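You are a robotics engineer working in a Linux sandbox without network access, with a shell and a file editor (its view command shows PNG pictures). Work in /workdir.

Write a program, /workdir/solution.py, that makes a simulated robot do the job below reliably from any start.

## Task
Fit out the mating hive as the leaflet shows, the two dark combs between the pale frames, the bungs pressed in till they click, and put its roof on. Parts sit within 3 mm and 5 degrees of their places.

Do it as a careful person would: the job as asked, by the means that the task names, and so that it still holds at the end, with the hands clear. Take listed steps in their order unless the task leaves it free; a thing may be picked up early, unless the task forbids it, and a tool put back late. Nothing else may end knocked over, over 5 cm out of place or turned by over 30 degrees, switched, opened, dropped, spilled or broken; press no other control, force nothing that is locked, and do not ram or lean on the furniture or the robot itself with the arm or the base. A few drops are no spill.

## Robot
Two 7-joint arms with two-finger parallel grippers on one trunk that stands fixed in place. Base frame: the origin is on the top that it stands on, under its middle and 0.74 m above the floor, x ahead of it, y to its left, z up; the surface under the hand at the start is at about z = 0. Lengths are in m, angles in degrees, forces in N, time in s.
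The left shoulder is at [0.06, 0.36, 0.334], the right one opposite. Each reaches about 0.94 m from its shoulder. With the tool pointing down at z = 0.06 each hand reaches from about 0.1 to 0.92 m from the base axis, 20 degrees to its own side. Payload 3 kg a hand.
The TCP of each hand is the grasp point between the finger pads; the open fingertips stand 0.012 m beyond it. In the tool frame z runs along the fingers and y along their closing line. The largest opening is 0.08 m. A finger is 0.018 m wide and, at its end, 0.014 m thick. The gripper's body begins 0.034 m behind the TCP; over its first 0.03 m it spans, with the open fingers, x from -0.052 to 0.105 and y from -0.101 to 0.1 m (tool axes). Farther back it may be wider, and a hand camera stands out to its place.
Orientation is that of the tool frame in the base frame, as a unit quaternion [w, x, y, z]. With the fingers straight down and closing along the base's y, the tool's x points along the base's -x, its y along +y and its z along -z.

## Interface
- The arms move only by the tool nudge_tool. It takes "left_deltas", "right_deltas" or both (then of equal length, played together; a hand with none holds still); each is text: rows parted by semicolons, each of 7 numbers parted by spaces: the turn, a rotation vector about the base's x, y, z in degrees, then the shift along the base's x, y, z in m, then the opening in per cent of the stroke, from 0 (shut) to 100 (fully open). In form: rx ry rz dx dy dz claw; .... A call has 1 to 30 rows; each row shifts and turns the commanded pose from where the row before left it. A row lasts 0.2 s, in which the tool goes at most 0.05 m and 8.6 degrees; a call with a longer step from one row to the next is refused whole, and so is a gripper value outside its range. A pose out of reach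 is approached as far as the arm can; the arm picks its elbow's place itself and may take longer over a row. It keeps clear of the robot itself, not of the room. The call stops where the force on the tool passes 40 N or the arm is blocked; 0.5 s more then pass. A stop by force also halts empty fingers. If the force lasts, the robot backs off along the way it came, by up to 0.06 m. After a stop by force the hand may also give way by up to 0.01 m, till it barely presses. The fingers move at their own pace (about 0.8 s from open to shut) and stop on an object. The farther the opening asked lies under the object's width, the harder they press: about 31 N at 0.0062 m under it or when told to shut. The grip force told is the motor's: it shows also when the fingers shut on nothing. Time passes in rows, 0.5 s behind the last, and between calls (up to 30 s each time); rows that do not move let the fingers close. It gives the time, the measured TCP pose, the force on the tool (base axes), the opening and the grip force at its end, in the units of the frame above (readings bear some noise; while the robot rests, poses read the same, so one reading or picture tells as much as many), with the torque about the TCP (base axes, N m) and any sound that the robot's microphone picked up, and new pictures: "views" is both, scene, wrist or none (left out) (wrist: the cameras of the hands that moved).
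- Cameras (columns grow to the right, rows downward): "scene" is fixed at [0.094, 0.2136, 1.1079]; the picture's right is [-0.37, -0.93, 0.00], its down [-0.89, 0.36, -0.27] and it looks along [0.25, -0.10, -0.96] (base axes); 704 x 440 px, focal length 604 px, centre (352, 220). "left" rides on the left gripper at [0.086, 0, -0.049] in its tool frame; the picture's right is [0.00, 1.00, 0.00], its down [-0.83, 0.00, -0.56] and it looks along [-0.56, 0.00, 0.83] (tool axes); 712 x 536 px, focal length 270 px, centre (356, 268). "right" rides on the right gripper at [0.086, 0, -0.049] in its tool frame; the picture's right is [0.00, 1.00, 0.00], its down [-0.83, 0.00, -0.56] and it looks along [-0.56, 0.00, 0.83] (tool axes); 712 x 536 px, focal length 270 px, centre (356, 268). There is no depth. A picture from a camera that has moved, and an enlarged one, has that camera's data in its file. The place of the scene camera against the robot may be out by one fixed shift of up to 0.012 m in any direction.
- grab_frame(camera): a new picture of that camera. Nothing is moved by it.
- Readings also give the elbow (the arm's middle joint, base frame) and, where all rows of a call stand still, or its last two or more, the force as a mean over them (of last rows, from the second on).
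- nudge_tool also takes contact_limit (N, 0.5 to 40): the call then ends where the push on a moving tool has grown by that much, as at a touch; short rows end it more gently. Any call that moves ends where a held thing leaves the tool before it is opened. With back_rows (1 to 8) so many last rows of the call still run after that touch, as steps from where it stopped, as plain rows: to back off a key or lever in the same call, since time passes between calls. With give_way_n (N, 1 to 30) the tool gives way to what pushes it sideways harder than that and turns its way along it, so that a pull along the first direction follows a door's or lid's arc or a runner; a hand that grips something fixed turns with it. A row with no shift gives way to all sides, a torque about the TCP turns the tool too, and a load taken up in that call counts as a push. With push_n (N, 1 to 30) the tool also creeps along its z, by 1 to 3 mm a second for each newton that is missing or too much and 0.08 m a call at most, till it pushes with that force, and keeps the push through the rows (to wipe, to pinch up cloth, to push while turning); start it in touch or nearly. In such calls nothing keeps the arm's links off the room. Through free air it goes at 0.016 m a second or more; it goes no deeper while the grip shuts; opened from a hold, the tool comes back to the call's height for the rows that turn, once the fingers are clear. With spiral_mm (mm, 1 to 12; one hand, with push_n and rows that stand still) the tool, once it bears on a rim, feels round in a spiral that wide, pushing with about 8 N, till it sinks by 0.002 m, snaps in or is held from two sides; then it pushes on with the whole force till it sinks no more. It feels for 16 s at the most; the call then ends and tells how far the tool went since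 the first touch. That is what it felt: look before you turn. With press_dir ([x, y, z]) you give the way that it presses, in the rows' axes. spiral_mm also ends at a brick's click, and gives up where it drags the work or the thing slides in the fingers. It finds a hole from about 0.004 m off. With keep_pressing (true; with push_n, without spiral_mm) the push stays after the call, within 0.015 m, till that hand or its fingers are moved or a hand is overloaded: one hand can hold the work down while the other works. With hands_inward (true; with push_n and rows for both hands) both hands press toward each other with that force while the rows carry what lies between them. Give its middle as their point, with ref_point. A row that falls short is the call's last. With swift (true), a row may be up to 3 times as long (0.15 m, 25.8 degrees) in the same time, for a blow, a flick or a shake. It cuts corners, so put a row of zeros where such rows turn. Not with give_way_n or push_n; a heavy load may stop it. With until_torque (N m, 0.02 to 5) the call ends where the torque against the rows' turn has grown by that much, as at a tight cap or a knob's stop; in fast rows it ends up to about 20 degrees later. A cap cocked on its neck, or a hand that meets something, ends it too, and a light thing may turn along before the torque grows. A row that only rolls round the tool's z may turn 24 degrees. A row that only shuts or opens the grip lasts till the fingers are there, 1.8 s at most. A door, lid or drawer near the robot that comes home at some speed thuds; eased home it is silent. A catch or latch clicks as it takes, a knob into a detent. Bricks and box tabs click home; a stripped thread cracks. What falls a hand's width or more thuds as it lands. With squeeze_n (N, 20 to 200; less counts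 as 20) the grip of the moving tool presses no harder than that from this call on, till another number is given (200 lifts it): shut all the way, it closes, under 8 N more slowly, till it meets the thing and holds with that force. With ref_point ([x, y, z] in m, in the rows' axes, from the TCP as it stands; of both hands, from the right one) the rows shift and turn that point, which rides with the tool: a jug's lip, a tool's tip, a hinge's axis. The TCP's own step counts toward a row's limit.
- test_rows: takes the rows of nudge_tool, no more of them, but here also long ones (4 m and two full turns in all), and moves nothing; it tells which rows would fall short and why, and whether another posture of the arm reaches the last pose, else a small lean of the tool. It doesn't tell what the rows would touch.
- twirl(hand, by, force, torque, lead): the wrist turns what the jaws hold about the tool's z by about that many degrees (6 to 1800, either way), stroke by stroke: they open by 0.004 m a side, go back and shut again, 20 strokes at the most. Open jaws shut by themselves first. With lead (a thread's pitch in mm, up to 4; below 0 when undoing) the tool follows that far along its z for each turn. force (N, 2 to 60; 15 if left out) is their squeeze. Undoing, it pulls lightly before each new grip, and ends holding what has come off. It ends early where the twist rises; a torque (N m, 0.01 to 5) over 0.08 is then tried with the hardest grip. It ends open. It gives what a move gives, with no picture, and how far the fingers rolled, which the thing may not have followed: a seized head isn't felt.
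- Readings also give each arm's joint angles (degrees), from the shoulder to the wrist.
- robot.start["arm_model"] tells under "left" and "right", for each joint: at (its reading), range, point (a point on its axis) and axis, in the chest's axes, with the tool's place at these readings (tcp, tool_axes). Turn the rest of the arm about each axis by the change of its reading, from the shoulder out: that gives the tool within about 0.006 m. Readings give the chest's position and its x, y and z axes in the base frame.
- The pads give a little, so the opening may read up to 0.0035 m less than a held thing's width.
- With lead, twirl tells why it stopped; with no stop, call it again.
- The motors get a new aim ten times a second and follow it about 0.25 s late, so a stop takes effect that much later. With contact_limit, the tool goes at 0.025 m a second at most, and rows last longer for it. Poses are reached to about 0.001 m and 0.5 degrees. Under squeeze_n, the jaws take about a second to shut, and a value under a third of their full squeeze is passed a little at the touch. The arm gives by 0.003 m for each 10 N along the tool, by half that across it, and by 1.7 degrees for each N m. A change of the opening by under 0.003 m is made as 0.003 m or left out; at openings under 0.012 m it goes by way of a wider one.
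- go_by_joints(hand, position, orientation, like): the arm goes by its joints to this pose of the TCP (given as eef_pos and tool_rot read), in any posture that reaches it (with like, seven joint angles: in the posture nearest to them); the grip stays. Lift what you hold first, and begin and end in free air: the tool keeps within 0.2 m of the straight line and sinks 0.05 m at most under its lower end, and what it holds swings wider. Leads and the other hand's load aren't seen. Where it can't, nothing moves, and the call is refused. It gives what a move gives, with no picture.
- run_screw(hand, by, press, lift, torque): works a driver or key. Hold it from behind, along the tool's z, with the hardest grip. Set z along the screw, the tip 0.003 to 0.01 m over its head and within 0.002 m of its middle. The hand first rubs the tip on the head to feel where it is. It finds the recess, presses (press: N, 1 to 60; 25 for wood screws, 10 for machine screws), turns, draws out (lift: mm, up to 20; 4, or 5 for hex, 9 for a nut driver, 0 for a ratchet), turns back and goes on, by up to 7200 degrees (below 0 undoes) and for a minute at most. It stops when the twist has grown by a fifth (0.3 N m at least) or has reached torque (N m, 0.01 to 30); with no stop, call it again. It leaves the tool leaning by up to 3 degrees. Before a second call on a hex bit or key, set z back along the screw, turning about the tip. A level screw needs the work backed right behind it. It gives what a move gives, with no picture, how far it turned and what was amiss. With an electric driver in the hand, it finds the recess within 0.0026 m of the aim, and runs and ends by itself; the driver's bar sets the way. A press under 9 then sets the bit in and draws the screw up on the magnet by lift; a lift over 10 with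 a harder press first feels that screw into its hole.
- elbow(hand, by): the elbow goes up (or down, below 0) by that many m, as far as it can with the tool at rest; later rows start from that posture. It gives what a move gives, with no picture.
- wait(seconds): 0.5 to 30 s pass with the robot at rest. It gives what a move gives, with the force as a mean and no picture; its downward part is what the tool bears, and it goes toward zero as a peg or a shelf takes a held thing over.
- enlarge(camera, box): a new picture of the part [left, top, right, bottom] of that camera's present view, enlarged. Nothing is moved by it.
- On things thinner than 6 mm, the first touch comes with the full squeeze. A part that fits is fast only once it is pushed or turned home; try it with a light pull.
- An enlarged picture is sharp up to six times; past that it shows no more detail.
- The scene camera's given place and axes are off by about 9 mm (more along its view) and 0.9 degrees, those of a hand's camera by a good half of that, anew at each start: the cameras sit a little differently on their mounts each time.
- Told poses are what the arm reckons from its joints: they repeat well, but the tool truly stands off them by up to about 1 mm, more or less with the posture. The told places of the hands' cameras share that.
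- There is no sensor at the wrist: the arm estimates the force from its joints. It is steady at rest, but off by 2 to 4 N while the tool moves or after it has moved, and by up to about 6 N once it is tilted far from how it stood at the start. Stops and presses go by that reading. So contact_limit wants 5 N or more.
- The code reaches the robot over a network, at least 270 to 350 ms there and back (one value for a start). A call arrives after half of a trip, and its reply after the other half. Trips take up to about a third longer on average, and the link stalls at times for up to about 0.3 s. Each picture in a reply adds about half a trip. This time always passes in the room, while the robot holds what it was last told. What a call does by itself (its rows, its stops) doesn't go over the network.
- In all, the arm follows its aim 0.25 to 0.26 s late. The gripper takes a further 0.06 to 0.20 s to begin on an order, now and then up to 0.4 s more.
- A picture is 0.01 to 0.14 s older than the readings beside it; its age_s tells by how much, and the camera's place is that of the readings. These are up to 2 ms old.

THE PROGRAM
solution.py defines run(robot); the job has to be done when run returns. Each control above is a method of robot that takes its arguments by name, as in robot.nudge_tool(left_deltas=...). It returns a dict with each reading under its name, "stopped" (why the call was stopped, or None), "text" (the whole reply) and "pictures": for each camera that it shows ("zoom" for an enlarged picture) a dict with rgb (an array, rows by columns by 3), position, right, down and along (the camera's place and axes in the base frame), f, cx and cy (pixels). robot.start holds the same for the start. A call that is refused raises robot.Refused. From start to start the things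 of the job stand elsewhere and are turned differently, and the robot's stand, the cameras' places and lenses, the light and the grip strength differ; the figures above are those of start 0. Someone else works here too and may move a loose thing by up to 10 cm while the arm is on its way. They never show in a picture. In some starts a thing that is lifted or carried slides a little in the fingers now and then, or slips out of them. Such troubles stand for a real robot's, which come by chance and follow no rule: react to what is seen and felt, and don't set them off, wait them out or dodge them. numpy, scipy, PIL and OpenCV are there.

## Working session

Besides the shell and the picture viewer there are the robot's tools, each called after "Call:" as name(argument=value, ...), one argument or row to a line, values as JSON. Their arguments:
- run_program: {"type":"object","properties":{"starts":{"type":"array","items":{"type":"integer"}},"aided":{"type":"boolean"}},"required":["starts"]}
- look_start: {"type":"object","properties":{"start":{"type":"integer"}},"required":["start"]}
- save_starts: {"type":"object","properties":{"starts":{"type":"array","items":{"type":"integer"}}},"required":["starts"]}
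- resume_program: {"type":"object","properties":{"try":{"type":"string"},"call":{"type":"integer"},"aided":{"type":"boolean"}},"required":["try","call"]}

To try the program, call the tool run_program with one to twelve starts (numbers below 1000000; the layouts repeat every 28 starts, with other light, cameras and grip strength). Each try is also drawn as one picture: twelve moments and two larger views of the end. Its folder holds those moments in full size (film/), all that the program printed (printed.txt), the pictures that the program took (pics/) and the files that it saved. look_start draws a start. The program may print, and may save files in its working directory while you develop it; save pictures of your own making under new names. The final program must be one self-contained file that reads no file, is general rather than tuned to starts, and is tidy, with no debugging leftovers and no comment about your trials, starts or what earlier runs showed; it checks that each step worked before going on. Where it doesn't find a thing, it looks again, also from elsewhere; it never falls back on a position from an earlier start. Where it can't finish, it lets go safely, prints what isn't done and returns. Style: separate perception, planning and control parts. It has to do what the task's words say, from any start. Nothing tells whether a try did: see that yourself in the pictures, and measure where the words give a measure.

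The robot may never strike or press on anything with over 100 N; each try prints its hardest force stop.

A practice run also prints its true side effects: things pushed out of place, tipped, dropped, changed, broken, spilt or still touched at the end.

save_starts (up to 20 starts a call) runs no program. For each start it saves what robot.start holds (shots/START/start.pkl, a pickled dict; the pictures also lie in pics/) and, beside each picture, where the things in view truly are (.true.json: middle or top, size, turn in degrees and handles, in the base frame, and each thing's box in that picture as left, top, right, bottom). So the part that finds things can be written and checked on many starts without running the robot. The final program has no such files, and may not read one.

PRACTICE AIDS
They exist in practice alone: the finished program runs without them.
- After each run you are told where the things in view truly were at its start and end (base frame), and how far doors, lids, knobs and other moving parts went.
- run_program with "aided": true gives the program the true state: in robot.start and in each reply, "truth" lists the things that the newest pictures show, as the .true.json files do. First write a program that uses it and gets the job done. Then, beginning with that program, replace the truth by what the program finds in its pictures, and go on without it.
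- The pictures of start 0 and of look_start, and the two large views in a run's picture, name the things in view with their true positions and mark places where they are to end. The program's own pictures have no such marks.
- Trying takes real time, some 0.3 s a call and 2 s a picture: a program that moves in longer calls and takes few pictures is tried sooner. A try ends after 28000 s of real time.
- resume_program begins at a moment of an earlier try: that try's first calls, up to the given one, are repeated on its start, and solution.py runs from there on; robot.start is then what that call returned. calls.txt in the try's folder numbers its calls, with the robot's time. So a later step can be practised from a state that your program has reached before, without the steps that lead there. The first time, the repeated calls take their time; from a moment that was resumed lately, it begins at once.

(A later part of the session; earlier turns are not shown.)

Call:
run_program(
  starts=[1041,1042,1044,1036,1037,1038],
  aided=true,
)

```text
start 1041: the program ran to its end; ended at 103 s after 45 calls; force stops 0; side effects: none; picture: runs/036_start1041/film.png
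truly, at the start (base frame, m): foundation frame middle [0.466, 0.316, 0.058], turned -101.0 degrees; comb frame middle [0.45, 0.238, 0.058], turned -101.0 degrees; comb frame middle [0.443, 0.198, 0.058], turned -101.0 degrees; foundation frame middle [0.458, 0.277, 0.058], turned -101.0 degrees; queen excluder middle [0.435, 0.159, 0.064], turned -101.0 degrees; entrance gate middle [0.49, -0.002, 0.004], turned -168.0 degrees; syrup feeder middle [0.11, 0.121, 0.053], turned 156.0 degrees; crown board middle [0.232, -0.41, 0.013], turned -108.0 degrees; hive roof middle [0.463, -0.205, 0.032], turned -90.0 degrees; cork bung middle [0.219, 0.235, 0.012], turned 18.0 degrees; cork bung middle [0.282, 0.231, 0.012], turned -95.0 degrees; leaflet middle [0.674, -0.098, 0.133], turned -89.0 degrees; frame rack middle [0.446, 0.218, 0.014], turned -101.0 degrees; mating hive middle [0.258, -0.1, 0.069], turned -90.0 degrees
truly, at the end (base frame, m): foundation frame middle [0.466, 0.316, 0.058], turned -101.0 degrees; comb frame middle [0.45, 0.238, 0.058], turned -101.0 degrees; comb frame middle [0.443, 0.198, 0.058], turned -101.0 degrees; foundation frame middle [0.458, 0.277, 0.058], turned -101.0 degrees; queen excluder middle [0.276, 0.08, 0.003], turned -90.0 degrees; entrance gate middle [0.49, -0.002, 0.004], turned -168.0 degrees; syrup feeder middle [0.11, 0.121, 0.053], turned 156.0 degrees; hive roof middle [0.463, -0.205, 0.032], turned -90.0 degrees; cork bung middle [0.219, 0.235, 0.012], turned 18.0 degrees; cork bung middle [0.282, 0.231, 0.012], turned -95.0 degrees; frame rack middle [0.446, 0.218, 0.014], turned -101.0 degrees; mating hive middle [0.258, -0.103, 0.069], turned -90.0 degrees
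berth at hive
flat c=[276. 103.   3.] tilt=90 yaw=90.0
rate 0.3 pushed c=[275.  83.   3.] tilt=90 yaw=90.0 [ 0.2  4.6 -0.3]
    3 c=[276.  81.   3.] tilt=90 yaw=-90.0 [-0.1 -0.1 -0.6]
    8 c=[276.  81.   3.] tilt=90 yaw=-90.0 [ 0.4 -0.6 -1. ]
   left c=[276.  81.   3.] tilt=90 yaw=-90.0
rate 0.6 pushed c=[276.  80.   3.] tilt=90 yaw=-90.0 [ 0.6  1.5 -0.7]
    3 c=[276.  80.   3.] tilt=90 yaw=-90.0 [ 0.6  1.7 -1.4]
    8 c=[276.  80.   3.] tilt=90 yaw=-90.0 [ 0.7  1.5 -2.8]
   left c=[276.  80.   3.] tilt=90 yaw=-90.0
rate 0.15 pushed c=[276.  80.   3.] tilt=90 yaw=-122.0 [ 1.3  1.6 -1.4]
    3 c=[276.  80.   3.] tilt=90 yaw=-90.0 [ 0.9  0.5 -2. ]
    8 c=[276.  80.   3.] tilt=90 yaw=-90.0 [ 0.2  1.  -1.8]
   left c=[276.  80.   3.] tilt=90 yaw=-90.0

start 1042: the program ran to its end; ended at 104 s after 44 calls; force stops 0; side effects: none; picture: runs/036_start1042/film.png
truly, at the start (base frame, m): foundation frame middle [0.494, 0.15, 0.058], turned -90.0 degrees; comb frame middle [0.494, 0.07, 0.058], turned -90.0 degrees; comb frame middle [0.494, 0.03, 0.058], turned -90.0 degrees; foundation frame middle [0.494, 0.11, 0.058], turned -90.0 degrees; queen excluder middle [0.495, -0.01, 0.064], turned -90.0 degrees; entrance gate middle [0.595, -0.252, 0.004], turned 4.0 degrees; syrup feeder middle [0.259, 0.037, 0.053], turned 0.0 degrees; crown board middle [0.229, -0.552, 0.013], turned -33.0 degrees; hive roof middle [0.501, -0.517, 0.032], turned -85.0 degrees; cork bung middle [0.359, 0.098, 0.012], turned 160.0 degrees; cork bung middle [0.256, 0.173, 0.012], turned -58.0 degrees; leaflet middle [0.734, -0.2, 0.133], turned -90.0 degrees; frame rack middle [0.494, 0.05, 0.014], turned -90.0 degrees; mating hive middle [0.308, -0.2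, 0.069], turned -90.0 degrees
truly, at the end (base frame, m): foundation frame middle [0.494, 0.15, 0.058], turned -90.0 degrees; comb frame middle [0.494, 0.07, 0.058], turned -90.0 degrees; comb frame middle [0.494, 0.03, 0.058], turned -90.0 degrees; foundation frame middle [0.494, 0.11, 0.058], turned -90.0 degrees; queen excluder middle [0.482, -0.2, 0.003], turned 0.0 degrees; entrance gate middle [0.595, -0.252, 0.004], turned 4.0 degrees; syrup feeder middle [0.259, 0.037, 0.053], turned 0.0 degrees; crown board middle [0.229, -0.552, 0.013], turned -33.0 degrees; hive roof middle [0.501, -0.517, 0.032], turned -85.0 degrees; cork bung middle [0.359, 0.098, 0.012], turned 160.0 degrees; cork bung middle [0.256, 0.173, 0.012], turned -58.0 degrees; leaflet middle [0.734, -0.2, 0.133], turned -90.0 degrees; mating hive middle [0.308, -0.2, 0.069], turned -90.0 degrees; frame rack middle [0.494, 0.05, 0.014], turned -90.0 degrees
berth at hive
flat c=[ 482. -200.    3.] tilt=90 yaw=0.0
rate 0.3 pushed c=[ 482. -200.    3.] tilt=90 yaw=0.0 [ 1.5 -0.9  1.5]
    3 c=[ 482. -200.    3.] tilt=90 yaw=0.0 [-0.7 -1.2  0.6]
    8 c=[ 482. -200.    3.] tilt=90 yaw=0.0 [ 1.5  0.  -2.5]
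   left c=[ 482. -200.    3.] tilt=90 yaw=0.0
rate 0.6 pushed c=[ 482. -200.    3.] tilt=90 yaw=0.0 [1.6 0.1 0.5]
    3 c=[ 482. -200.    3.] tilt=90 yaw=0.0 [0.4 0.3 0.3]
    8 c=[ 482. -200.    3.] tilt=90 yaw=0.0 [ 0.8 -0.9  0. ]
   left c=[ 482. -200.    3.] tilt=90 yaw=0.0
rate 0.15 pushed c=[ 482. -200.    3.] tilt=90 yaw=0.0 [ 1.1 -0.6  1. ]
    3 c=[ 482. -200.    3.] tilt=90 yaw=0.0 [ 0.6 -0.7 -1.3]
    8 c=[ 482. -200.    3.] tilt=90 yaw=0.0 [-1.7  0.   0.3]
   left c=[ 482. -200.    3.] tilt=90 yaw=0.0

start 1044: the program ran to its end; ended at 96 s after 44 calls; force stops 0; side effects: none; picture: runs/036_start1044/film.png
truly, at the start (base frame, m): foundation frame middle [0.556, 0.517, 0.058], turned -117.0 degrees; comb frame middle [0.52, 0.446, 0.058], turned -117.0 degrees; comb frame middle [0.502, 0.41, 0.058], turned -117.0 degrees; foundation frame middle [0.538, 0.482, 0.058], turned -117.0 degrees; queen excluder middle [0.484, 0.375, 0.064], turned -117.0 degrees; entrance gate middle [0.505, -0.007, 0.004], turned 174.0 degrees; syrup feeder middle [0.246, 0.315, 0.053], turned -95.0 degrees; crown board middle [0.208, -0.16, 0.013], turned -11.0 degrees; hive roof middle [0.514, -0.23, 0.032], turned -96.0 degrees; cork bung middle [0.24, 0.419, 0.012], turned -75.0 degrees; cork bung middle [0.302, 0.405, 0.012], turned -124.0 degrees; frame rack middle [0.511, 0.428, 0.014], turned -117.0 degrees; mating hive middle [0.307, 0.1, 0.069], turned -90.0 degrees; leaflet middle [0.734, 0.1, 0.133], turned -90.0 degrees
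truly, at the end (base frame, m): foundation frame middle [0.556, 0.517, 0.058], turned -117.0 degrees; comb frame middle [0.52, 0.446, 0.058], turned -117.0 degrees; comb frame middle [0.502, 0.41, 0.058], turned -117.0 degrees; foundation frame middle [0.538, 0.482, 0.058], turned -117.0 degrees; queen excluder middle [0.454, 0.198, 0.003], turned -178.0 degrees; entrance gate middle [0.505, -0.007, 0.004], turned 174.0 degrees; syrup feeder middle [0.246, 0.315, 0.053], turned -95.0 degrees; crown board middle [0.208, -0.16, 0.013], turned -11.0 degrees; hive roof middle [0.514, -0.23, 0.032], turned -96.0 degrees; cork bung middle [0.24, 0.419, 0.012], turned -75.0 degrees; cork bung middle [0.302, 0.405, 0.012], turned -124.0 degrees; leaflet middle [0.734, 0.1, 0.133], turned -90.0 degrees; mating hive middle [0.301, 0.099, 0.069], turned -88.0 degrees; frame rack middle [0.511, 0.428, 0.014], turned -117.0 degrees
berth at hive
flat c=[481. 196.   3.] tilt=90 yaw=-179.0
rate 0.6 pushed c=[461. 197.   3.] tilt=90 yaw=1.0 [ 2.3 -0.4 -0.6]
    3 c=[458. 197.   3.] tilt=90 yaw=-179.0 [-1.2  0.4  0.2]
    8 c=[458. 197.   3.] tilt=90 yaw=-179.0 [-1.2  1.2  0.7]
   left c=[458. 197.   3.] tilt=90 yaw=-179.0
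rate 0.15 pushed c=[458. 197.   3.] tilt=90 yaw=-178.0 [ 3.6 -0.8  2.1]
    3 c=[456. 197.   3.] tilt=90 yaw=-179.0 [-0.8  2.   0.8]
    8 c=[456. 197.   3.] tilt=90 yaw=-179.0 [0.3 0.7 1.5]
   left c=[456. 197.   3.] tilt=90 yaw=-179.0
rate 0.3 pushed c=[456. 197.   3.] tilt=90 yaw=1.0 [ 2.8  0.9 -1.1]
    3 c=[454. 198.   3.] tilt=90 yaw=-178.0 [-0.8 -0.2  0. ]
    8 c=[454. 198.   3.] tilt=90 yaw=-178.0 [-0.6  0.5  0.5]
   left c=[454. 198.   3.] tilt=90 yaw=-178.0

start 1036: the program ran to its end; ended at 104 s after 45 calls; force stops 0; side effects: none; picture: runs/036_start1036/film.png
truly, at the start (base frame, m): foundation frame middle [0.495, 0.434, 0.058], turned -87.0 degrees; comb frame middle [0.499, 0.354, 0.058], turned -87.0 degrees; comb frame middle [0.501, 0.314, 0.058], turned -87.0 degrees; foundation frame middle [0.497, 0.394, 0.058], turned -87.0 degrees; queen excluder middle [0.504, 0.274, 0.064], turned -87.0 degrees; entrance gate middle [0.601, 0.08, 0.004], turned 1.0 degrees; syrup feeder middle [0.507, 0.04, 0.053], turned 175.0 degrees; crown board middle [0.188, -0.143, 0.013], turned 7.0 degrees; hive roof middle [0.524, -0.201, 0.032], turned -91.0 degrees; cork bung middle [0.352, 0.324, 0.012], turned 99.0 degrees; cork bung middle [0.364, 0.47, 0.012], turned -153.0 degrees; leaflet middle [0.734, 0.1, 0.133], turned -90.0 degrees; mating hive middle [0.307, 0.1, 0.069], turned -90.0 degrees; frame rack middle [0.5, 0.334, 0.014], turned -87.0 degrees
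truly, at the end (base frame, m): foundation frame middle [0.482, 0.432, 0.058], turned -84.0 degrees; comb frame middle [0.489, 0.352, 0.058], turned -84.0 degrees; comb frame middle [0.493, 0.312, 0.058], turned -84.0 degrees; foundation frame middle [0.486, 0.392, 0.058], turned -84.0 degrees; queen excluder middle [0.598, 0.432, 0.003], turned -174.0 degrees; entrance gate middle [0.601, 0.08, 0.004], turned 1.0 degrees; syrup feeder middle [0.507, 0.04, 0.053], turned 175.0 degrees; crown board middle [0.188, -0.143, 0.013], turned 7.0 degrees; hive roof middle [0.524, -0.201, 0.032], turned -91.0 degrees; cork bung middle [0.352, 0.324, 0.012], turned 99.0 degrees; cork bung middle [0.364, 0.47, 0.012], turned -153.0 degrees; frame rack middle [0.491, 0.332, 0.014], turned -84.0 degrees; leaflet middle [0.734, 0.1, 0.133], turned -90.0 degrees
berth at rack
flat c=[630. 436.   3.] tilt=90 yaw=3.0
rate 0.6 pushed c=[609. 435.   3.] tilt=90 yaw=0.0 [1.6 0.  0.8]
    3 c=[605. 434.   3.] tilt=90 yaw=-176.0 [-2.   0.8 -0.9]
    8 c=[605. 434.   3.] tilt=90 yaw=-176.0 [ 0.8 -2.   0.2]
   left c=[605. 434.   3.] tilt=90 yaw=-176.0
rate 0.15 pushed c=[604. 433.   3.] tilt=90 yaw=-120.0 [ 1.4 -0.5  0.5]
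    3 c=[603. 434.   3.] tilt=90 yaw=-175.0 [ 0.1  0.7 -0.1]
    8 c=[603. 434.   3.] tilt=90 yaw=-175.0 [ 1.5 -0.3  1.1]
   left c=[603. 434.   3.] tilt=90 yaw=-175.0
rate 0.3 pushed c=[602. 433.   3.] tilt=90 yaw=5.0 [ 2.3 -0.7 -0.2]
    3 c=[600. 433.   6.] tilt=93 yaw=5.0 [ 0.9 -0.9 -1.1]
    8 c=[598. 432.   3.] tilt=90 yaw=6.0 [-0.8 -0.7 -0.7]
   left c=[598. 432.   3.] tilt=90 yaw=-174.0

start 1037: the program ran to its end; ended at 100 s after 44 calls; force stops 0; side effects: none; picture: runs/036_start1037/film.png
truly, at the start (base frame, m): foundation frame middle [0.479, 0.619, 0.058], turned -74.0 degrees; comb frame middle [0.502, 0.542, 0.058], turned -74.0 degrees; comb frame middle [0.513, 0.504, 0.058], turned -74.0 degrees; foundation frame middle [0.49, 0.58, 0.058], turned -74.0 degrees; queen excluder middle [0.524, 0.465, 0.064], turned -74.0 degrees; entrance gate middle [0.509, 0.287, 0.004], turned 102.0 degrees; syrup feeder middle [0.321, 0.399, 0.053], turned -88.0 degrees; crown board middle [0.203, -0.086, 0.013], turned -69.0 degrees; hive roof middle [0.511, -0.089, 0.032], turned -97.0 degrees; cork bung middle [0.279, 0.493, 0.012], turned -20.0 degrees; cork bung middle [0.268, 0.596, 0.012], turned -8.0 degrees; leaflet middle [0.737, 0.215, 0.133], turned -90.0 degrees; frame rack middle [0.507, 0.523, 0.014], turned -74.0 degrees; mating hive middle [0.307, 0.2, 0.069], turned -90.0 degrees
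truly, at the end (base frame, m): foundation frame middle [0.47, 0.617, 0.058], turned -74.0 degrees; comb frame middle [0.492, 0.54, 0.058], turned -74.0 degrees; comb frame middle [0.503, 0.501, 0.058], turned -74.0 degrees; foundation frame middle [0.481, 0.578, 0.058], turned -74.0 degrees; queen excluder middle [0.609, 0.551, 0.003], turned -164.0 degrees; entrance gate middle [0.509, 0.287, 0.004], turned 102.0 degrees; syrup feeder middle [0.321, 0.399, 0.053], turned -88.0 degrees; crown board middle [0.203, -0.086, 0.013], turned -69.0 degrees; hive roof middle [0.511, -0.089, 0.032], turned -97.0 degrees; cork bung middle [0.279, 0.493, 0.012], turned -20.0 degrees; cork bung middle [0.268, 0.596, 0.012], turned -8.0 degrees; frame rack middle [0.497, 0.521, 0.014], turned -74.0 degrees; leaflet middle [0.737, 0.215, 0.133], turned -90.0 degrees
berth at rack
flat c=[636. 560.   3.] tilt=90 yaw=16.0
rate 0.15 pushed c=[618. 554.   3.] tilt=90 yaw=3.0 [ 3.   0.2 -0.7]
    3 c=[617. 554.   3.] tilt=90 yaw=-164.0 [ 0.1 -0.3 -2.1]
    8 c=[617. 554.   3.] tilt=90 yaw=-164.0 [-1.8  0.8 -2. ]
   left c=[617. 554.   3.] tilt=90 yaw=-164.0
rate 0.3 pushed c=[615. 553.   3.] tilt=90 yaw=16.0 [ 3.8  1.5 -1.9]
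    3 c=[614. 553.   3.] tilt=90 yaw=-164.0 [ 1.1  0.9 -2.4]
    8 c=[614. 553.   3.] tilt=90 yaw=-164.0 [-0.8 -0.1 -2.2]
   left c=[614. 553.   3.] tilt=90 yaw=-164.0
rate 0.6 pushed c=[612. 552.   3.] tilt=90 yaw=-164.0 [ 3.1  0.5 -1.1]
    3 c=[609. 551.   3.] tilt=90 yaw=-164.0 [-1.4  0.1 -2.7]
    8 c=[609. 551.   3.] tilt=90 yaw=-164.0 [-0.1  0.9 -1.5]
   left c=[609. 551.   3.] tilt=90 yaw=-164.0

start 1038: the program ran to its end; ended at 101 s after 44 calls; force stops 0; side effects: none; picture: runs/036_start1038/film.png
truly, at the start (base frame, m): foundation frame middle [0.51, 0.377, 0.058], turned -96.0 degrees; comb frame middle [0.501, 0.297, 0.058], turned -96.0 degrees; comb frame middle [0.497, 0.257, 0.058], turned -96.0 degrees; foundation frame middle [0.506, 0.337, 0.058], turned -96.0 degrees; queen excluder middle [0.492, 0.218, 0.064], turned -96.0 degrees; entrance gate middle [0.307, 0.498, 0.004], turned 114.0 degrees; syrup feeder middle [0.503, 0.057, 0.053], turned 24.0 degrees; crown board middle [0.264, -0.298, 0.013], turned -172.0 degrees; hive roof middle [0.518, -0.289, 0.032], turned -86.0 degrees; cork bung middle [0.282, 0.248, 0.012], turned -65.0 degrees; cork bung middle [0.363, 0.339, 0.012], turned -121.0 degrees; mating hive middle [0.308, 0.0, 0.069], turned -90.0 degrees; leaflet middle [0.734, 0.0, 0.133], turned -90.0 degrees; frame rack middle [0.499, 0.277, 0.014], turned -96.0 degrees
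truly, at the end (base frame, m): foundation frame middle [0.5, 0.377, 0.058], turned -94.0 degrees; comb frame middle [0.494, 0.297, 0.058], turned -94.0 degrees; comb frame middle [0.491, 0.257, 0.058], turned -94.0 degrees; foundation frame middle [0.497, 0.337, 0.058], turned -94.0 degrees; queen excluder middle [0.614, 0.36, 0.003], turned 176.0 degrees; entrance gate middle [0.307, 0.498, 0.004], turned 114.0 degrees; syrup feeder middle [0.503, 0.057, 0.053], turned 24.0 degrees; crown board middle [0.264, -0.298, 0.013], turned -172.0 degrees; hive roof middle [0.518, -0.289, 0.032], turned -86.0 degrees; cork bung middle [0.282, 0.248, 0.012], turned -65.0 degrees; cork bung middle [0.363, 0.339, 0.012], turned -121.0 degrees; frame rack middle [0.492, 0.277, 0.014], turned -94.0 degrees; leaflet middle [0.734, 0.0, 0.133], turned -90.0 degrees
berth at rack
flat c=[642. 357.   3.] tilt=90 yaw=174.0
rate 0.6 pushed c=[623. 359.   3.] tilt=90 yaw=174.0 [ 1.7  1.7 -0.5]
    3 c=[620. 360.   3.] tilt=90 yaw=175.0 [-0.1  1.9 -2.4]
    8 c=[620. 360.   3.] tilt=90 yaw=175.0 [ 0.2  2.3 -1.6]
   left c=[620. 360.   3.] tilt=90 yaw=175.0
rate 0.15 pushed c=[618. 360.   3.] tilt=90 yaw=22.0 [-0.4  1.7 -0.4]
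    3 c=[618. 360.   3.] tilt=90 yaw=175.0 [-0.2  0.8 -1.1]
    8 c=[618. 360.   3.] tilt=90 yaw=175.0 [-1.5  2.5 -1. ]
   left c=[618. 360.   3.] tilt=90 yaw=175.0
rate 0.3 pushed c=[616. 360.   3.] tilt=90 yaw=87.0 [ 1.2  2.7 -0.9]
    3 c=[614. 360.   3.] tilt=90 yaw=176.0 [ 0.8  2.2 -1. ]
    8 c=[614. 360.   3.] tilt=90 yaw=176.0 [-0.5  1.7 -0.2]
   left c=[614. 360.   3.] tilt=90 yaw=176.0
```

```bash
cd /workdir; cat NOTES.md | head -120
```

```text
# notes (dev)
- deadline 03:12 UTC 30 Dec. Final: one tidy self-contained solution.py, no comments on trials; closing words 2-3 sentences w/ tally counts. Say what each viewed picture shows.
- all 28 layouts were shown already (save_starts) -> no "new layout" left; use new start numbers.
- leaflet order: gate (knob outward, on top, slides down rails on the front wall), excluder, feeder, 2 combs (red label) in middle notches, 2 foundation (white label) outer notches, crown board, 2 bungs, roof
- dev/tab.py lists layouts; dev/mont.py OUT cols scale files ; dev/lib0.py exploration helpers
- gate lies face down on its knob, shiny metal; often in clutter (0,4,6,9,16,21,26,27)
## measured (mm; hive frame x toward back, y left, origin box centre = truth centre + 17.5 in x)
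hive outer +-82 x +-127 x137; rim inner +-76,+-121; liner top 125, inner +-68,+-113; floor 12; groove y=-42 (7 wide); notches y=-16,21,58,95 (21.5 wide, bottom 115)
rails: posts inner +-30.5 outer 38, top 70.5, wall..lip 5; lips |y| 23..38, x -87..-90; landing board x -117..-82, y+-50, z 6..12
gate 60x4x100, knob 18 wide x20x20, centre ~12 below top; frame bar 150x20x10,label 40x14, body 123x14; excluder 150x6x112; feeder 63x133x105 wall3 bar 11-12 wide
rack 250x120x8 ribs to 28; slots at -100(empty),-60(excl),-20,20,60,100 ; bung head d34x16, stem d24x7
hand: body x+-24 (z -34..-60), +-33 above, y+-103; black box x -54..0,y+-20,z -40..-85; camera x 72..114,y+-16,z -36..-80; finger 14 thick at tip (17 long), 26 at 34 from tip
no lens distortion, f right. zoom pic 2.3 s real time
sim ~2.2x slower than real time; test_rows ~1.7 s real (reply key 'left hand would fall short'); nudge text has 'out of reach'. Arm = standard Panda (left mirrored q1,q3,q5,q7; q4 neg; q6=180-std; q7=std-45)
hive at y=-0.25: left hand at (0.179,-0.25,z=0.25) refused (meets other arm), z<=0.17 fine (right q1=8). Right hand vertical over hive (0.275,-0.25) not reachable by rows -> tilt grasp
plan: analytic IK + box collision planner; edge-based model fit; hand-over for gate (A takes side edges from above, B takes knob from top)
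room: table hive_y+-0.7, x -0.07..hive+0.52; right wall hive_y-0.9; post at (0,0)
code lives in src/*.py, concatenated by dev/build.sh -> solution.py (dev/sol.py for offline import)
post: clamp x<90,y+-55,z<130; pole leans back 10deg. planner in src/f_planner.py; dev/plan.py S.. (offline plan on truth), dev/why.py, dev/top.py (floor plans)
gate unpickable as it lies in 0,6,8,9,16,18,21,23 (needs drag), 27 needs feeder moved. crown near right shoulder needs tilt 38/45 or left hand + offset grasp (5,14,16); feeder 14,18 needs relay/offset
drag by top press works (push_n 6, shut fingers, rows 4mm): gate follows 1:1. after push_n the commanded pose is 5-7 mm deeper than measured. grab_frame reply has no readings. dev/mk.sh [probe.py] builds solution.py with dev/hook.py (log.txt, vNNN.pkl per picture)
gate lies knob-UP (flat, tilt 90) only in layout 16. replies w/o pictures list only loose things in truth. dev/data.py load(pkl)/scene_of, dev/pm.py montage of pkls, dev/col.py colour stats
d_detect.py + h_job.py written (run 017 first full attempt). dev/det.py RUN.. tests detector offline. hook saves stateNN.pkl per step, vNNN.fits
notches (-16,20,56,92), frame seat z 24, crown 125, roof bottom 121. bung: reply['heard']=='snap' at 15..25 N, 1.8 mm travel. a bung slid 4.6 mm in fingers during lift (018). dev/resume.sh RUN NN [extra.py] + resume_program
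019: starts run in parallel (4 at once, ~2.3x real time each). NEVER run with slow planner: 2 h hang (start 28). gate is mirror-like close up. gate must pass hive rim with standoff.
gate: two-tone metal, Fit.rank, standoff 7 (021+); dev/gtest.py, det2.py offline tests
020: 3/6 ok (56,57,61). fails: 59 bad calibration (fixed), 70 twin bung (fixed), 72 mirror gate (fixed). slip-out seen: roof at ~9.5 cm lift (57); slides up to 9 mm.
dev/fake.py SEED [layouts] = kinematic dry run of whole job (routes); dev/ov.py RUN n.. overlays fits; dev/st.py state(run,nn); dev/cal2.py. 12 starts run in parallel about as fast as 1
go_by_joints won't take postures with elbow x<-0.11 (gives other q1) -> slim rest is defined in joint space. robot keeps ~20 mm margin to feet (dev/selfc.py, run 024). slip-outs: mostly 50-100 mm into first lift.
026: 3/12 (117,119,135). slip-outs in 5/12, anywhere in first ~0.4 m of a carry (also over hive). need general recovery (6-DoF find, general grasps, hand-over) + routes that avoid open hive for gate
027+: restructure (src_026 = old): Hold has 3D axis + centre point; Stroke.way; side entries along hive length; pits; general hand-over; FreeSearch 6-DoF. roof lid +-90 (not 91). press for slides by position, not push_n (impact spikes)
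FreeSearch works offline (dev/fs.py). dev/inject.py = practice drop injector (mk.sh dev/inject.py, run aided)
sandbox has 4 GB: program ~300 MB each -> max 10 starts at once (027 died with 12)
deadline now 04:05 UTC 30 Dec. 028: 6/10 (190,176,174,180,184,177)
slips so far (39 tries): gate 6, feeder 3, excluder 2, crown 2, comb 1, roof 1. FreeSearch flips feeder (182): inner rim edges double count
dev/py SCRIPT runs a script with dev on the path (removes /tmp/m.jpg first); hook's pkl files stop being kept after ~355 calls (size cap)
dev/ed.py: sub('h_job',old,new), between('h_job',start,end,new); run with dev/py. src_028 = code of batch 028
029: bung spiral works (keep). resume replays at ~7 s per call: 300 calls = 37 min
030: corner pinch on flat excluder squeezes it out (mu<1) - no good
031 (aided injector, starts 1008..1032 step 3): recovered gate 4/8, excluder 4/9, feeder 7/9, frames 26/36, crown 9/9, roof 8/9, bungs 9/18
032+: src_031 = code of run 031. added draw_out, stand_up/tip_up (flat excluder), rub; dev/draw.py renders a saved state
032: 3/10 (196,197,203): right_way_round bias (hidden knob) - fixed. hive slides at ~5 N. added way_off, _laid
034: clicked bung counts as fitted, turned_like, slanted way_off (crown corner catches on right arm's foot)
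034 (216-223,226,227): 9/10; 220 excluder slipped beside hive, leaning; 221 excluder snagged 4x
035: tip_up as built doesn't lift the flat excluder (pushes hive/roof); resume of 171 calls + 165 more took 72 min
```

```bash
cd /workdir; sed -n 1,330p src/b_things.py
```

```text
# =====================================================================================
# The things of the job
# =====================================================================================
# Every shape is drawn in mm as it stands in the finished hive: origin under its middle,
# x toward the hive's back, y along the hive, z up.

def both_sides(material, *span, axis):
    mirrored = list(span)
    mirrored[2 * axis:2 * axis + 2] = -span[2 * axis + 1], -span[2 * axis]
    return [(material, *span), (material, *mirrored)]


def walls(material, x, y, thickness, bottom, top):
    return (both_sides(material, x - thickness, x, -y, y, bottom, top, axis=0)
            + both_sides(material, thickness - x, x - thickness, y - thickness, y, bottom, top, axis=1))


def spread(low, high, step):
    count = max(1, int(round((high - low) / step)))
    return low + (np.arange(count) + 0.5) * (high - low) / count


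def columns(rows):
    return [np.array(column) for column in zip(*rows)]


@dataclass
class Resting:
    """One way in which a shape lies on the table, with coloured points that then show and one at its middle."""
    pose: np.ndarray
    points: np.ndarray
    normals: np.ndarray
    materials: np.ndarray
    mark: np.ndarray
    mark_material: str


@dataclass
class Skin:
    """Points spread evenly over a shape's faces, and which of them show from each of some directions."""
    points: np.ndarray
    normals: np.ndarray
    materials: np.ndarray
    exposure: np.ndarray

    def exposed(self, directions):
        return self.exposure[tuple(np.rint(3 * directions + 3).astype(int).T)]


class Shape:
    """Boxes with materials, and the points on their edges and faces that a camera can check."""

    def __init__(self, blocks, labels=(), step=5, symmetry=2):
        self.boxes = self.screens = self.bulk = Boxes.of([block[1:] for block in blocks])
        self.step, self.material, self.symmetry = step * MM, blocks[0][0], symmetry
        main = Boxes.of([block[1:] for block in blocks if block[0] == self.material]).corners()
        self.extent = main.min(0), main.max(0)
        self.paint = Boxes.of([block[1:] for block in [*blocks, *labels]]), [block[0] for block in [*blocks, *labels]]
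        self.edges, self.faces = [], []
        for index, block in enumerate(blocks):
            self._add_block(block[0], self.boxes.centres[index], self.boxes.halves[index])
        for material, *span in labels:
            self._add_label(material, Boxes.of([span]))
        self.middle = np.mean(self.extent, axis=0)

    def _free(self, points):
        return self.boxes.distance(points) > 0

    def _add_block(self, material, centre, half):
        axes = np.eye(3)
        for k in range(3):
            i, j = (k + 1) % 3, (k + 2) % 3
            for a, b in itertools.product((-1, 1), repeat=2):
                one, two = a * axes[i], b * axes[j]
                points = centre + (one + two) * half + np.outer(spread(-half[k], half[k], self.step), axes[k])
                convex = np.all([self._free(points + 1e-4 * d) for d in (one + two, one - two, two - one)], axis=0)
                self.edges += [(p, axes[k], one, two, material, True) for p in points[convex]]
            grid = np.array([u * axes[i] + v * axes[j] for u in spread(-half[i], half[i], 2 * self.step)
                             for v in spread(-half[j], half[j], 2 * self.step)])
            for normal in (axes[k], -axes[k]):
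                points = centre + normal * half + grid
                self.faces += [(p, normal, material, 4 * half[i] * half[j] / len(grid))
                               for p in points[self._free(points + 1e-4 * normal)]]

    def _add_label(self, material, label):
        centre, half, axes = label.centres[0], label.halves[0], np.eye(3)
        self.faces = [(p, n, material if label.distance(p[None])[0] < 1e-4 else m, a) for p, n, m, a in self.faces]
        for k in (0, 1):
            for side in (axes[1 - k], -axes[1 - k]):
                for along in spread(-half[k], half[k], self.step):
                    rim = unit(axes[2] + 0.01 * side)
                    self.edges.append((centre + side * half + along * axes[k], axes[k], axes[2], rim, material, True))

    def add_ring(self, material, y, z, radius, slopes, crease=True):
        """A round edge between two faces whose normals rise by so many degrees from the outward direction."""
        for spin in about("z", spread(0, 2 * np.pi, 0.14)):
            normals = [spin @ turn("y", -slope)[:3, 0] for slope in slopes]
            self.edges.append(((radius * spin[:, 0] + [0, y, z]) * MM, spin[:, 1], *normals, material, crease))

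    def add_cylinder(self, material, radius, bottom, top):
        angles = np.linspace(0, 2 * np.pi, 25)
        radials = np.stack([np.cos(angles), np.sin(angles), 0 * angles], axis=1)
        for one, two in zip(radials, radials[1:]):
            radial, arc = unit(one + two), radius * angles[1]
            for z in spread(bottom, top, 2.5):
                self.edges.append(((radial * radius + Z * z) * MM, Z, one, two, material, False))
                self.faces.append(((radial * radius + Z * z) * MM, radial, material, 2.5 * arc * MM ** 2))
            self.faces += [((radial * radius * share + Z * z) * MM, normal, material, radius * arc / 4 * MM ** 2)
                           for share in (0.5, 0.87) for z, normal in ((top, Z), (bottom, -Z))]

    def _surround(self):
        """Points just outside the outline, each with the normals of the two faces that meet there."""
        half, axes, rows = np.ptp(self.extent, axis=0) / 2, np.eye(3), []
        for k, a, b in itertools.product(range(3), (-1, 1), (-1, 1)):
            one, two = a * axes[(k + 1) % 3], b * axes[(k + 2) % 3]
            rows += [(self.middle + (one + two) * (half + max(4 * MM, 0.06 * half.max())) + along * axes[k], one, two)
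                     for along in spread(-half[k], half[k], half.max() / 2)]
        return columns(rows)

    def _resting(self, pose, sides, focus):
        points, normals, materials, _ = columns(self.faces)
        up = pose[2, :3]
        top = (normals @ up > 0.5) & ~self.screens.hide(self.middle + 100 * up, points + MM * normals)
        outer = (np.abs(normals @ up) < 0.5) & (((points - self.middle) * normals).sum(1) > 0)
        groups = [top & (materials == material) for material in sorted(set(materials[top]))]
        groups += [outer & (materials == self.material)] * sides
        random = np.random.default_rng(0)
        chosen = np.concatenate([random.choice(np.nonzero(group)[0], 24 if self.material in materials[group] else 10)
                                 for group in groups])
        mark = np.argmin(np.linalg.norm(np.cross(points - self.middle - np.array(focus) * MM, up), axis=1) + ~top)
        return Resting(pose, points[chosen], normals[chosen], materials[chosen], points[mark], materials[mark])

    def finish(self, rests=(np.eye(4),), sides=False, focus=(0, 0, 0)):
        """Rests are the ways in which it can lie; with sides, its walls show better than its top."""
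        self.edges, self.surround = columns(self.edges), self._surround()
        self.rests = [self._resting(pose, sides, focus) for pose in rests]
        return self

    def resting(self, pose):
        return max(self.rests, key=lambda rest: rest.pose[2, :3] @ pose[2, :3])

    def is_at_rest(self, pose):
        """Whether a pose is one of those in which it lies at the start."""
        difference = self.resting(pose).pose[2] - pose[2]
        return np.linalg.norm(difference[:3]) < 0.04 and abs(difference[3]) < 3 * MM

    def half_turns(self, pose):
        """The poses that fill the same outline as this one but differ from it."""
        axes = "xyz" if self.symmetry == 1 else "x"
        return [pose @ shift(*self.middle) @ turn(axis, 180) @ shift(*-self.middle) for axis in axes]

    def turned_like(self, pose, other):
        """Of the poses that are the same as one by its symmetry, the nearest to another. A bung is round."""
        angles = range(0, 360, 3 if self is BUNG else 360 // self.symmetry)
        return min((pose @ turn("z", angle) for angle in angles), key=lambda option: gap(option, other)[1])

    def right_way_up(self, pose):
        """The excluder is the same either way up."""
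        return self.half_turns(pose)[0] if self is EXCLUDER and pose[2, 2] < -0.3 else pose

    @cached_property
    def skin(self):
        *faces, areas = columns(self.faces)
        chosen = np.searchsorted(np.cumsum(areas), spread(0, areas.sum(), areas.sum() / 240))
        points, normals, materials = (column[chosen] for column in faces)
        exposure = [~self.screens.hide(self.middle + 0.35 * unit(np.array(direction)), points + MM * normals)
                    for direction in itertools.product(range(-3, 4), repeat=3)]
        return Skin(points, normals, materials, np.reshape(exposure, (7, 7, 7, -1)))


HIVE_RIM = 137
GROOVE = -42
NOTCHES = (-16, 20, 56, 92)
HOLES = (-75, 75)
IN_RACK = [shift(z=8 * MM)]


def hive_shape():
    blocks = walls("yellow", 82, 127, 6, 0, HIVE_RIM) + [("yellow", -76, 76, -121, 121, 0, 12)]
    blocks += both_sides("liner", -68, 68, 113, 121, 12, 125, axis=1)
    blocks += both_sides("liner", 68, 76, -121, GROOVE - 3.5, 12, 125, axis=0)
    blocks += both_sides("liner", 68, 76, GROOVE + 3.5, 121, 12, 114, axis=0)
    starts = [GROOVE + 3.5] + [y + 11 for y in NOTCHES]
    for start, end in zip(starts, [y - 11 for y in NOTCHES] + [121]):
        blocks += both_sides("liner", 68, 76, start, end, 114, 125, axis=0)
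    blocks += [("yellow", -117, -82, -50, 50, 6, 12)]
    blocks += both_sides("metal", -87, -82, 30.5, 38, 12, 70.5, axis=1)
    blocks += both_sides("metal", -90, -87, 23, 38, 12, 70.5, axis=1)
    return Shape(blocks, step=6, symmetry=1).finish(sides=True)


def frame_shape(label, wax):
    blocks = [("pale", -75, 75, -10, 10, 90, 100), ("liner", -55, 55, -7, 7, 0, 7), (wax, -55, 55, -3, 3, 7, 90)]
    blocks += both_sides("liner", 55, 61.5, -7, 7, 0, 90, axis=0)
    return Shape(blocks, [(label, -20, 20, -7, 7, 100, 100.1)], step=4).finish(IN_RACK)


def crown_shape():
    shape = Shape([("pine", -75, 75, -120, 120, 0, 6), ("cork", -7, 7, -35, 35, 6, 26)], step=6)
    for y in HOLES:
        shape.add_ring("pine", y, 6, 12.5, (90, 180))
        shape.faces = [face for face in shape.faces if np.hypot(face[0][0], face[0][1] - y * MM) > 14 * MM]
    return shape.finish()


def bung_shape():
    """Of its rounded head only the outline shows as an edge."""
    shape = Shape([("cork", -17, 17, -17, 17, 7, 23), ("cork", -11, 11, -11, 11, 0, 7)], symmetry=12)
    shape.edges, shape.faces = [], []
    slabs = Boxes.of([(-16.2, 16.2, -4.3, 4.3, 7.2, 22), (-10.4, 10.4, -2.8, 2.8, 0, 8)])
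    shape.screens = slabs.along([turn("z", angle) for angle in range(0, 180, 30)])
    shape.bulk = Boxes.of([(-15, 15, -15, 15, 7, 23)])
    shape.add_cylinder("cork", 17, 7, 22.5)
    shape.add_cylinder("cork", 11, 0, 7)
    shape.add_ring("cork", 0, 0, 11, (-90, 0))
    for z, radius, slopes in ((6.9, 17, (-50, 0)), (21.8, 17, (0, 45)), (23, 15.8, (45, 90))):
        shape.add_ring("cork", 0, z, radius, slopes, crease=False)
    return shape.finish()


def roof_shape():
    blocks = [("metal", -90, 90, -135, 135, 42, 44), ("cork", -8, 8, -45, 45, 44, 64)]
    return Shape(blocks + walls("yellow", 90, 135, 6, 0, 42), step=7).finish()


def rack_shape():
    blocks = [("brown", -60, 60, -125, 125, 0, 8)]
    for y, half in ((-100, 3.5), (-60, 4), (-20, 8), (20, 8), (60, 8), (100, 8)):
        blocks += [("brown", -60, 60, y + side * half, y + side * (half + 7), 8, 28) for side in (-1, 1)]
    return Shape(blocks, step=10, symmetry=1).finish(focus=(0, -110, 0))


def leaflet_shape():
    """A card that leans back from its foot line; only its margins are plain paper."""
    shape = Shape([("paper", -3, 0, -210, 210, 0, 315)], step=12, symmetry=1)
    shape.faces = [face for face in shape.faces if abs(face[0][1]) > 0.19 or face[0][2] < 0.02]
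    return shape.finish([turn("y", 33)])


def gate_shape():
    """It lies tilted on its knob, or flat with the knob up."""
    rests = [shift(z=1.9 * MM) @ turn("y", -75.9), shift(z=2 * MM) @ turn("y", 90)]
    blocks = [("metal", -2, 2, -30, 30, 0, 100), ("red", -21.7, -2, -9, 9, 79.7, 98.5)]
    return Shape(blocks, step=3, symmetry=1).finish(rests)


def feeder_shape():
    blocks = walls("white", 66.5, 31.5, 3, 0, 105)
    blocks += [("white", -63.5, 63.5, -28.5, 28.5, 0, 3), ("white", -6, 6, -28.5, 28.5, 85, 105)]
    shape = Shape(blocks, step=4)
    shape.bulk = Boxes.of([(-66.5, 66.5, -31.5, 31.5, 0, 105)])
    return shape.finish(sides=True)


HIVE = hive_shape()
GATE = gate_shape()
EXCLUDER = Shape([("blue", -75, 75, -3, 3, 0, 112)], step=4).finish(IN_RACK, sides=True)
FEEDER = feeder_shape()
COMB = frame_shape("red", "comb")
FOUNDATION = frame_shape("white", "wax")
CROWN = crown_shape()
BUNG = bung_shape()
ROOF = roof_shape()
RACK = rack_shape()
LEAFLET = leaflet_shape()


PALM = Boxes.of([(-23, 23, -103, 103, -60, -34), (-33, 33, -105, 105, -125, -60), (-54, 0, -20, 20, -85, -40),
                 (72, 114, -16, 16, -80, -36), (30, 90, -8, 8, -100, -60), (-47, 47, -47, 47, -200, -100)])


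@lru_cache(64)
def finger_boxes(opening):
    inner = opening / MM / 2
    blocks = (both_sides("", -9, 9, inner, inner + 14, -5, 12, axis=1)
              + both_sides("", -10, 10, inner + 6, inner + 20, -14, -5, axis=1)
              + both_sides("", -11, 11, inner + 6, inner + 27, -34, -14, axis=1))
    return Boxes.of([block[1:] for block in blocks])


@lru_cache(64)
def hand_boxes(opening):
    """Fingers, body, camera and wrist in the tool frame."""
    return Boxes.join([finger_boxes(opening), PALM])


@dataclass(eq=False)
class Hold:
    """A place to pinch a thing, in its own frame and in mm."""
    point: tuple
    axis: np.ndarray  # the closing line
    width: float
    depth: float  # how far the fingertips reach below the point
    spare: float  # opening beyond the width on the way in
    cost: float = 0.0
    fits: bool = False  # whether the thing can be put in its seat by this hold
    tilts: tuple = (0, 15, -15, 30, -30, 38, 45)
    flips: tuple = (1, -1)


@dataclass(eq=False)
class Thing:
    name: str
    shape: Shape
    holds: list = ()
    seat: np.ndarray = None  # its place in the hive's frame
    stops: tuple = ()  # heights over the seat (mm) just before it enters something narrow
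    lays: list = ()  # the ways in which it can be set on the bare table
    pads: list = ()  # points (mm) over which the fingertips can press to slide it on the table
    finger_floor: float = 0.0  # the height in the hive (mm) under which there is no room for the fingers beside it
    slack: float = 4.3  # how far (mm) over its seat a touch counts as having arrived
    standoff: float = 0.0  # how far (mm) it keeps off the hive's front wall down to its first stop
    pose: np.ndarray = None  # None while it is in a hand or isn't found
    lost_at: np.ndarray = None  # the point where it was when it went missing
    clicked: bool = False

    @property
    def boxes(self):
        return self.shape.boxes.at(self.pose)

    @property
    def middle(self):
        return apply(self.pose, self.shape.middle)

    @property
    def upright(self):
        return self.pose is not None and self.pose[2, 2] > 0.95

    @property
    def may_sink(self):
```

```bash
cd /workdir; ls runs/036_start1044 runs/036_start1044/film; tail -32 runs/036_start1044/log.txt | cut -c1-260; echo; tail -12 runs/036_start1042/log.txt | cut -c1-260
```

```text
runs/036_start1044:
calls.txt
film
film.png
log.txt
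pics
printed.txt
solution.py

runs/036_start1044/film:
00_0s.png
01_5s.png
02_20s.png
03_26s.png
04_39s.png
05_46s.png
06_60s.png
07_67s.png
08_78s.png
09_85s.png
10_96s.png
11_96s.png
PRINT     3 c=[458. 197.   3.] tilt=90 yaw=-179.0 [-1.2  0.4  0.2]
#24 t=56.8 nudge l n=5  p=[515.1 196.3  29.3] F=[-1.2  1.2  0.7] M=[ 0.05 -0.03  0.04] w=0.0  
PRINT     8 c=[458. 197.   3.] tilt=90 yaw=-179.0 [-1.2  1.2  0.7]
#25 t=58.6 nudge l n=5  p=[523.2 195.9  29.5] F=[-0.9  1.1  0.9] M=[-0.18 -0.09  0.1 ] w=0.0  
#26 t=60.4 nudge l n=5  p=[523.1 196.4 151.1] F=[-1.3  0.7  0. ] M=[-0.24 -0.12  0.05] w=0.0  
PRINT    left c=[458. 197.   3.] tilt=90 yaw=-179.0
#27 t=61.4 nudge l n=1  p=[531.3 197.2 130.3] F=[-0.5  0.5  0.6] M=[-0.05 -0.03  0.16] w=0.0  
#28 t=63.0 nudge l n=4  p=[531.5 197.3  22. ] F=[0.5 0.6 1.2] M=[-0.02  0.05  0.25] w=0.0  
#29 t=67.2 nudge l n=20 {'contact_limit': 5.0} p=[531.5 197.1  13. ] F=[0.3 0.3 1.3] M=[0.01 0.06 0.31] w=0.0 stopped in row 17 (left hand): TOUCH 
#30 t=68.2 nudge l n=1  p=[531.3 197.   13.9] F=[0.3 0.3 0.6] M=[0.01 0.1  0.23] w=0.0  
#31 t=71.3 nudge l n=12 {'contact_limit': 5.0} p=[522.7 197.   14.6] F=[ 3.6 -0.8  2.1] M=[0.13 0.01 0.09] w=0.0  
PRINT rate 0.15 pushed c=[458. 197.   3.] tilt=90 yaw=-178.0 [ 3.6 -0.8  2.1]
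#32 t=72.7 nudge l n=3  p=[519.9 197.2  19.8] F=[-0.8  2.   0.8] M=[-0.16 -0.08  0.04] w=0.0  
PRINT     3 c=[456. 197.   3.] tilt=90 yaw=-179.0 [-0.8  2.   0.8]
#33 t=74.5 nudge l n=5  p=[518.  197.6  29.5] F=[0.3 0.7 1.5] M=[-0.04  0.05  0.  ] w=0.0  
PRINT     8 c=[456. 197.   3.] tilt=90 yaw=-179.0 [0.3 0.7 1.5]
#34 t=76.3 nudge l n=5  p=[525.7 197.1  29.4] F=[-0.4  1.5  1.4] M=[-0.27 -0.04  0.15] w=0.0  
#35 t=78.1 nudge l n=5  p=[525.7 197.4 150.5] F=[0.9 0.4 0.5] M=[0.1  0.14 0.03] w=0.0  
PRINT    left c=[456. 197.   3.] tilt=90 yaw=-179.0
#36 t=79.0 nudge l n=1  p=[529.9 196.9 130.5] F=[-0.2  1.6  1. ] M=[-0.2   0.01  0.11] w=0.0  
#37 t=80.8 nudge l n=4  p=[529.9 197.2  22.1] F=[0.2 0.3 0.3] M=[-0.02  0.04  0.18] w=0.0  
#38 t=85.0 nudge l n=20 {'contact_limit': 5.0} p=[529.9 197.5  12.7] F=[-0.3 -0.2 -0.1] M=[-0.07 -0.04  0.2 ] w=0.0 stopped in row 17 (left hand): TOUCH 
#39 t=86.1 nudge l n=1  p=[529.9 197.4  14. ] F=[-0.6  0.  -0.4] M=[-0.03 -0.07  0.14] w=0.0  
#40 t=89.2 nudge l n=12 {'contact_limit': 5.0} p=[521.1 196.9  14.4] F=[ 2.8  0.9 -1.1] M=[ 0.05 -0.03  0.17] w=0.0  
PRINT rate 0.3 pushed c=[456. 197.   3.] tilt=90 yaw=1.0 [ 2.8  0.9 -1.1]
#41 t=90.6 nudge l n=3  p=[517.4 197.1  19.7] F=[-0.8 -0.2  0. ] M=[ 0.06 -0.08  0.08] w=0.0  
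PRINT     3 c=[454. 198.   3.] tilt=90 yaw=-178.0 [-0.8 -0.2  0. ]
#42 t=92.4 nudge l n=5  p=[514.4 196.9  29.4] F=[-0.6  0.5  0.5] M=[-0.02 -0.1   0.05] w=0.0  
PRINT     8 c=[454. 198.   3.] tilt=90 yaw=-178.0 [-0.6  0.5  0.5]
#43 t=94.2 nudge l n=5  p=[522.1 197.1  29.6] F=[-1.5  0.8  1.3] M=[-0.15 -0.12  0.04] w=0.0  
#44 t=96.0 nudge l n=5  p=[521.1 197.2 150.5] F=[-0.8  1.2  1.3] M=[-0.12 -0.07  0.07] w=0.0  
PRINT    left c=[454. 198.   3.] tilt=90 yaw=-178.0

#37 t=86.4 nudge r n=4  p=[ 554.9 -199.9   21. ] F=[-0.1  1.9  1.8] M=[-0.25 -0.02  0.07] w=0.0  
#38 t=89.1 nudge r n=20 {'contact_limit': 5.0} p=[ 555.  -199.8   18.2] F=[ 1.4 -1.2  0.6] M=[0.01 0.17 0.07] w=0.0 stopped in row 9 (right hand): TOUCH 
#39 t=90.1 nudge r n=1  p=[ 555.1 -199.7   19.1] F=[ 1.  -1.4  0.1] M=[0.02 0.14 0.04] w=0.0  
#40 t=96.9 nudge r n=30 {'contact_limit': 5.0} p=[ 525.1 -199.5   19.2] F=[ 1.1 -0.6  1. ] M=[0.08 0.14 0.08] w=0.0  
PRINT rate 0.15 pushed c=[ 482. -200.    3.] tilt=90 yaw=0.0 [ 1.1 -0.6  1. ]
#41 t=98.3 nudge r n=3  p=[ 523.9 -199.8   25.4] F=[ 0.6 -0.7 -1.3] M=[ 0.16 -0.04 -0.04] w=0.0  
PRINT     3 c=[ 482. -200.    3.] tilt=90 yaw=0.0 [ 0.6 -0.7 -1.3]
#42 t=100.1 nudge r n=5  p=[ 522.3 -200.    34.6] F=[-1.7  0.   0.3] M=[-0.03 -0.15 -0.02] w=0.0  
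PRINT     8 c=[ 482. -200.    3.] tilt=90 yaw=0.0 [-1.7  0.   0.3]
#43 t=102.0 nudge r n=5  p=[ 530.3 -200.    34.9] F=[-0.6 -1.5  1.6] M=[ 0.18 -0.07 -0.12] w=0.0  
#44 t=103.6 nudge r n=4  p=[ 529.8 -200.4  150.1] F=[-0.2  1.  -1. ] M=[-0.12 -0.07  0.09] w=0.0  
PRINT    left c=[ 482. -200.    3.] tilt=90 yaw=0.0
```

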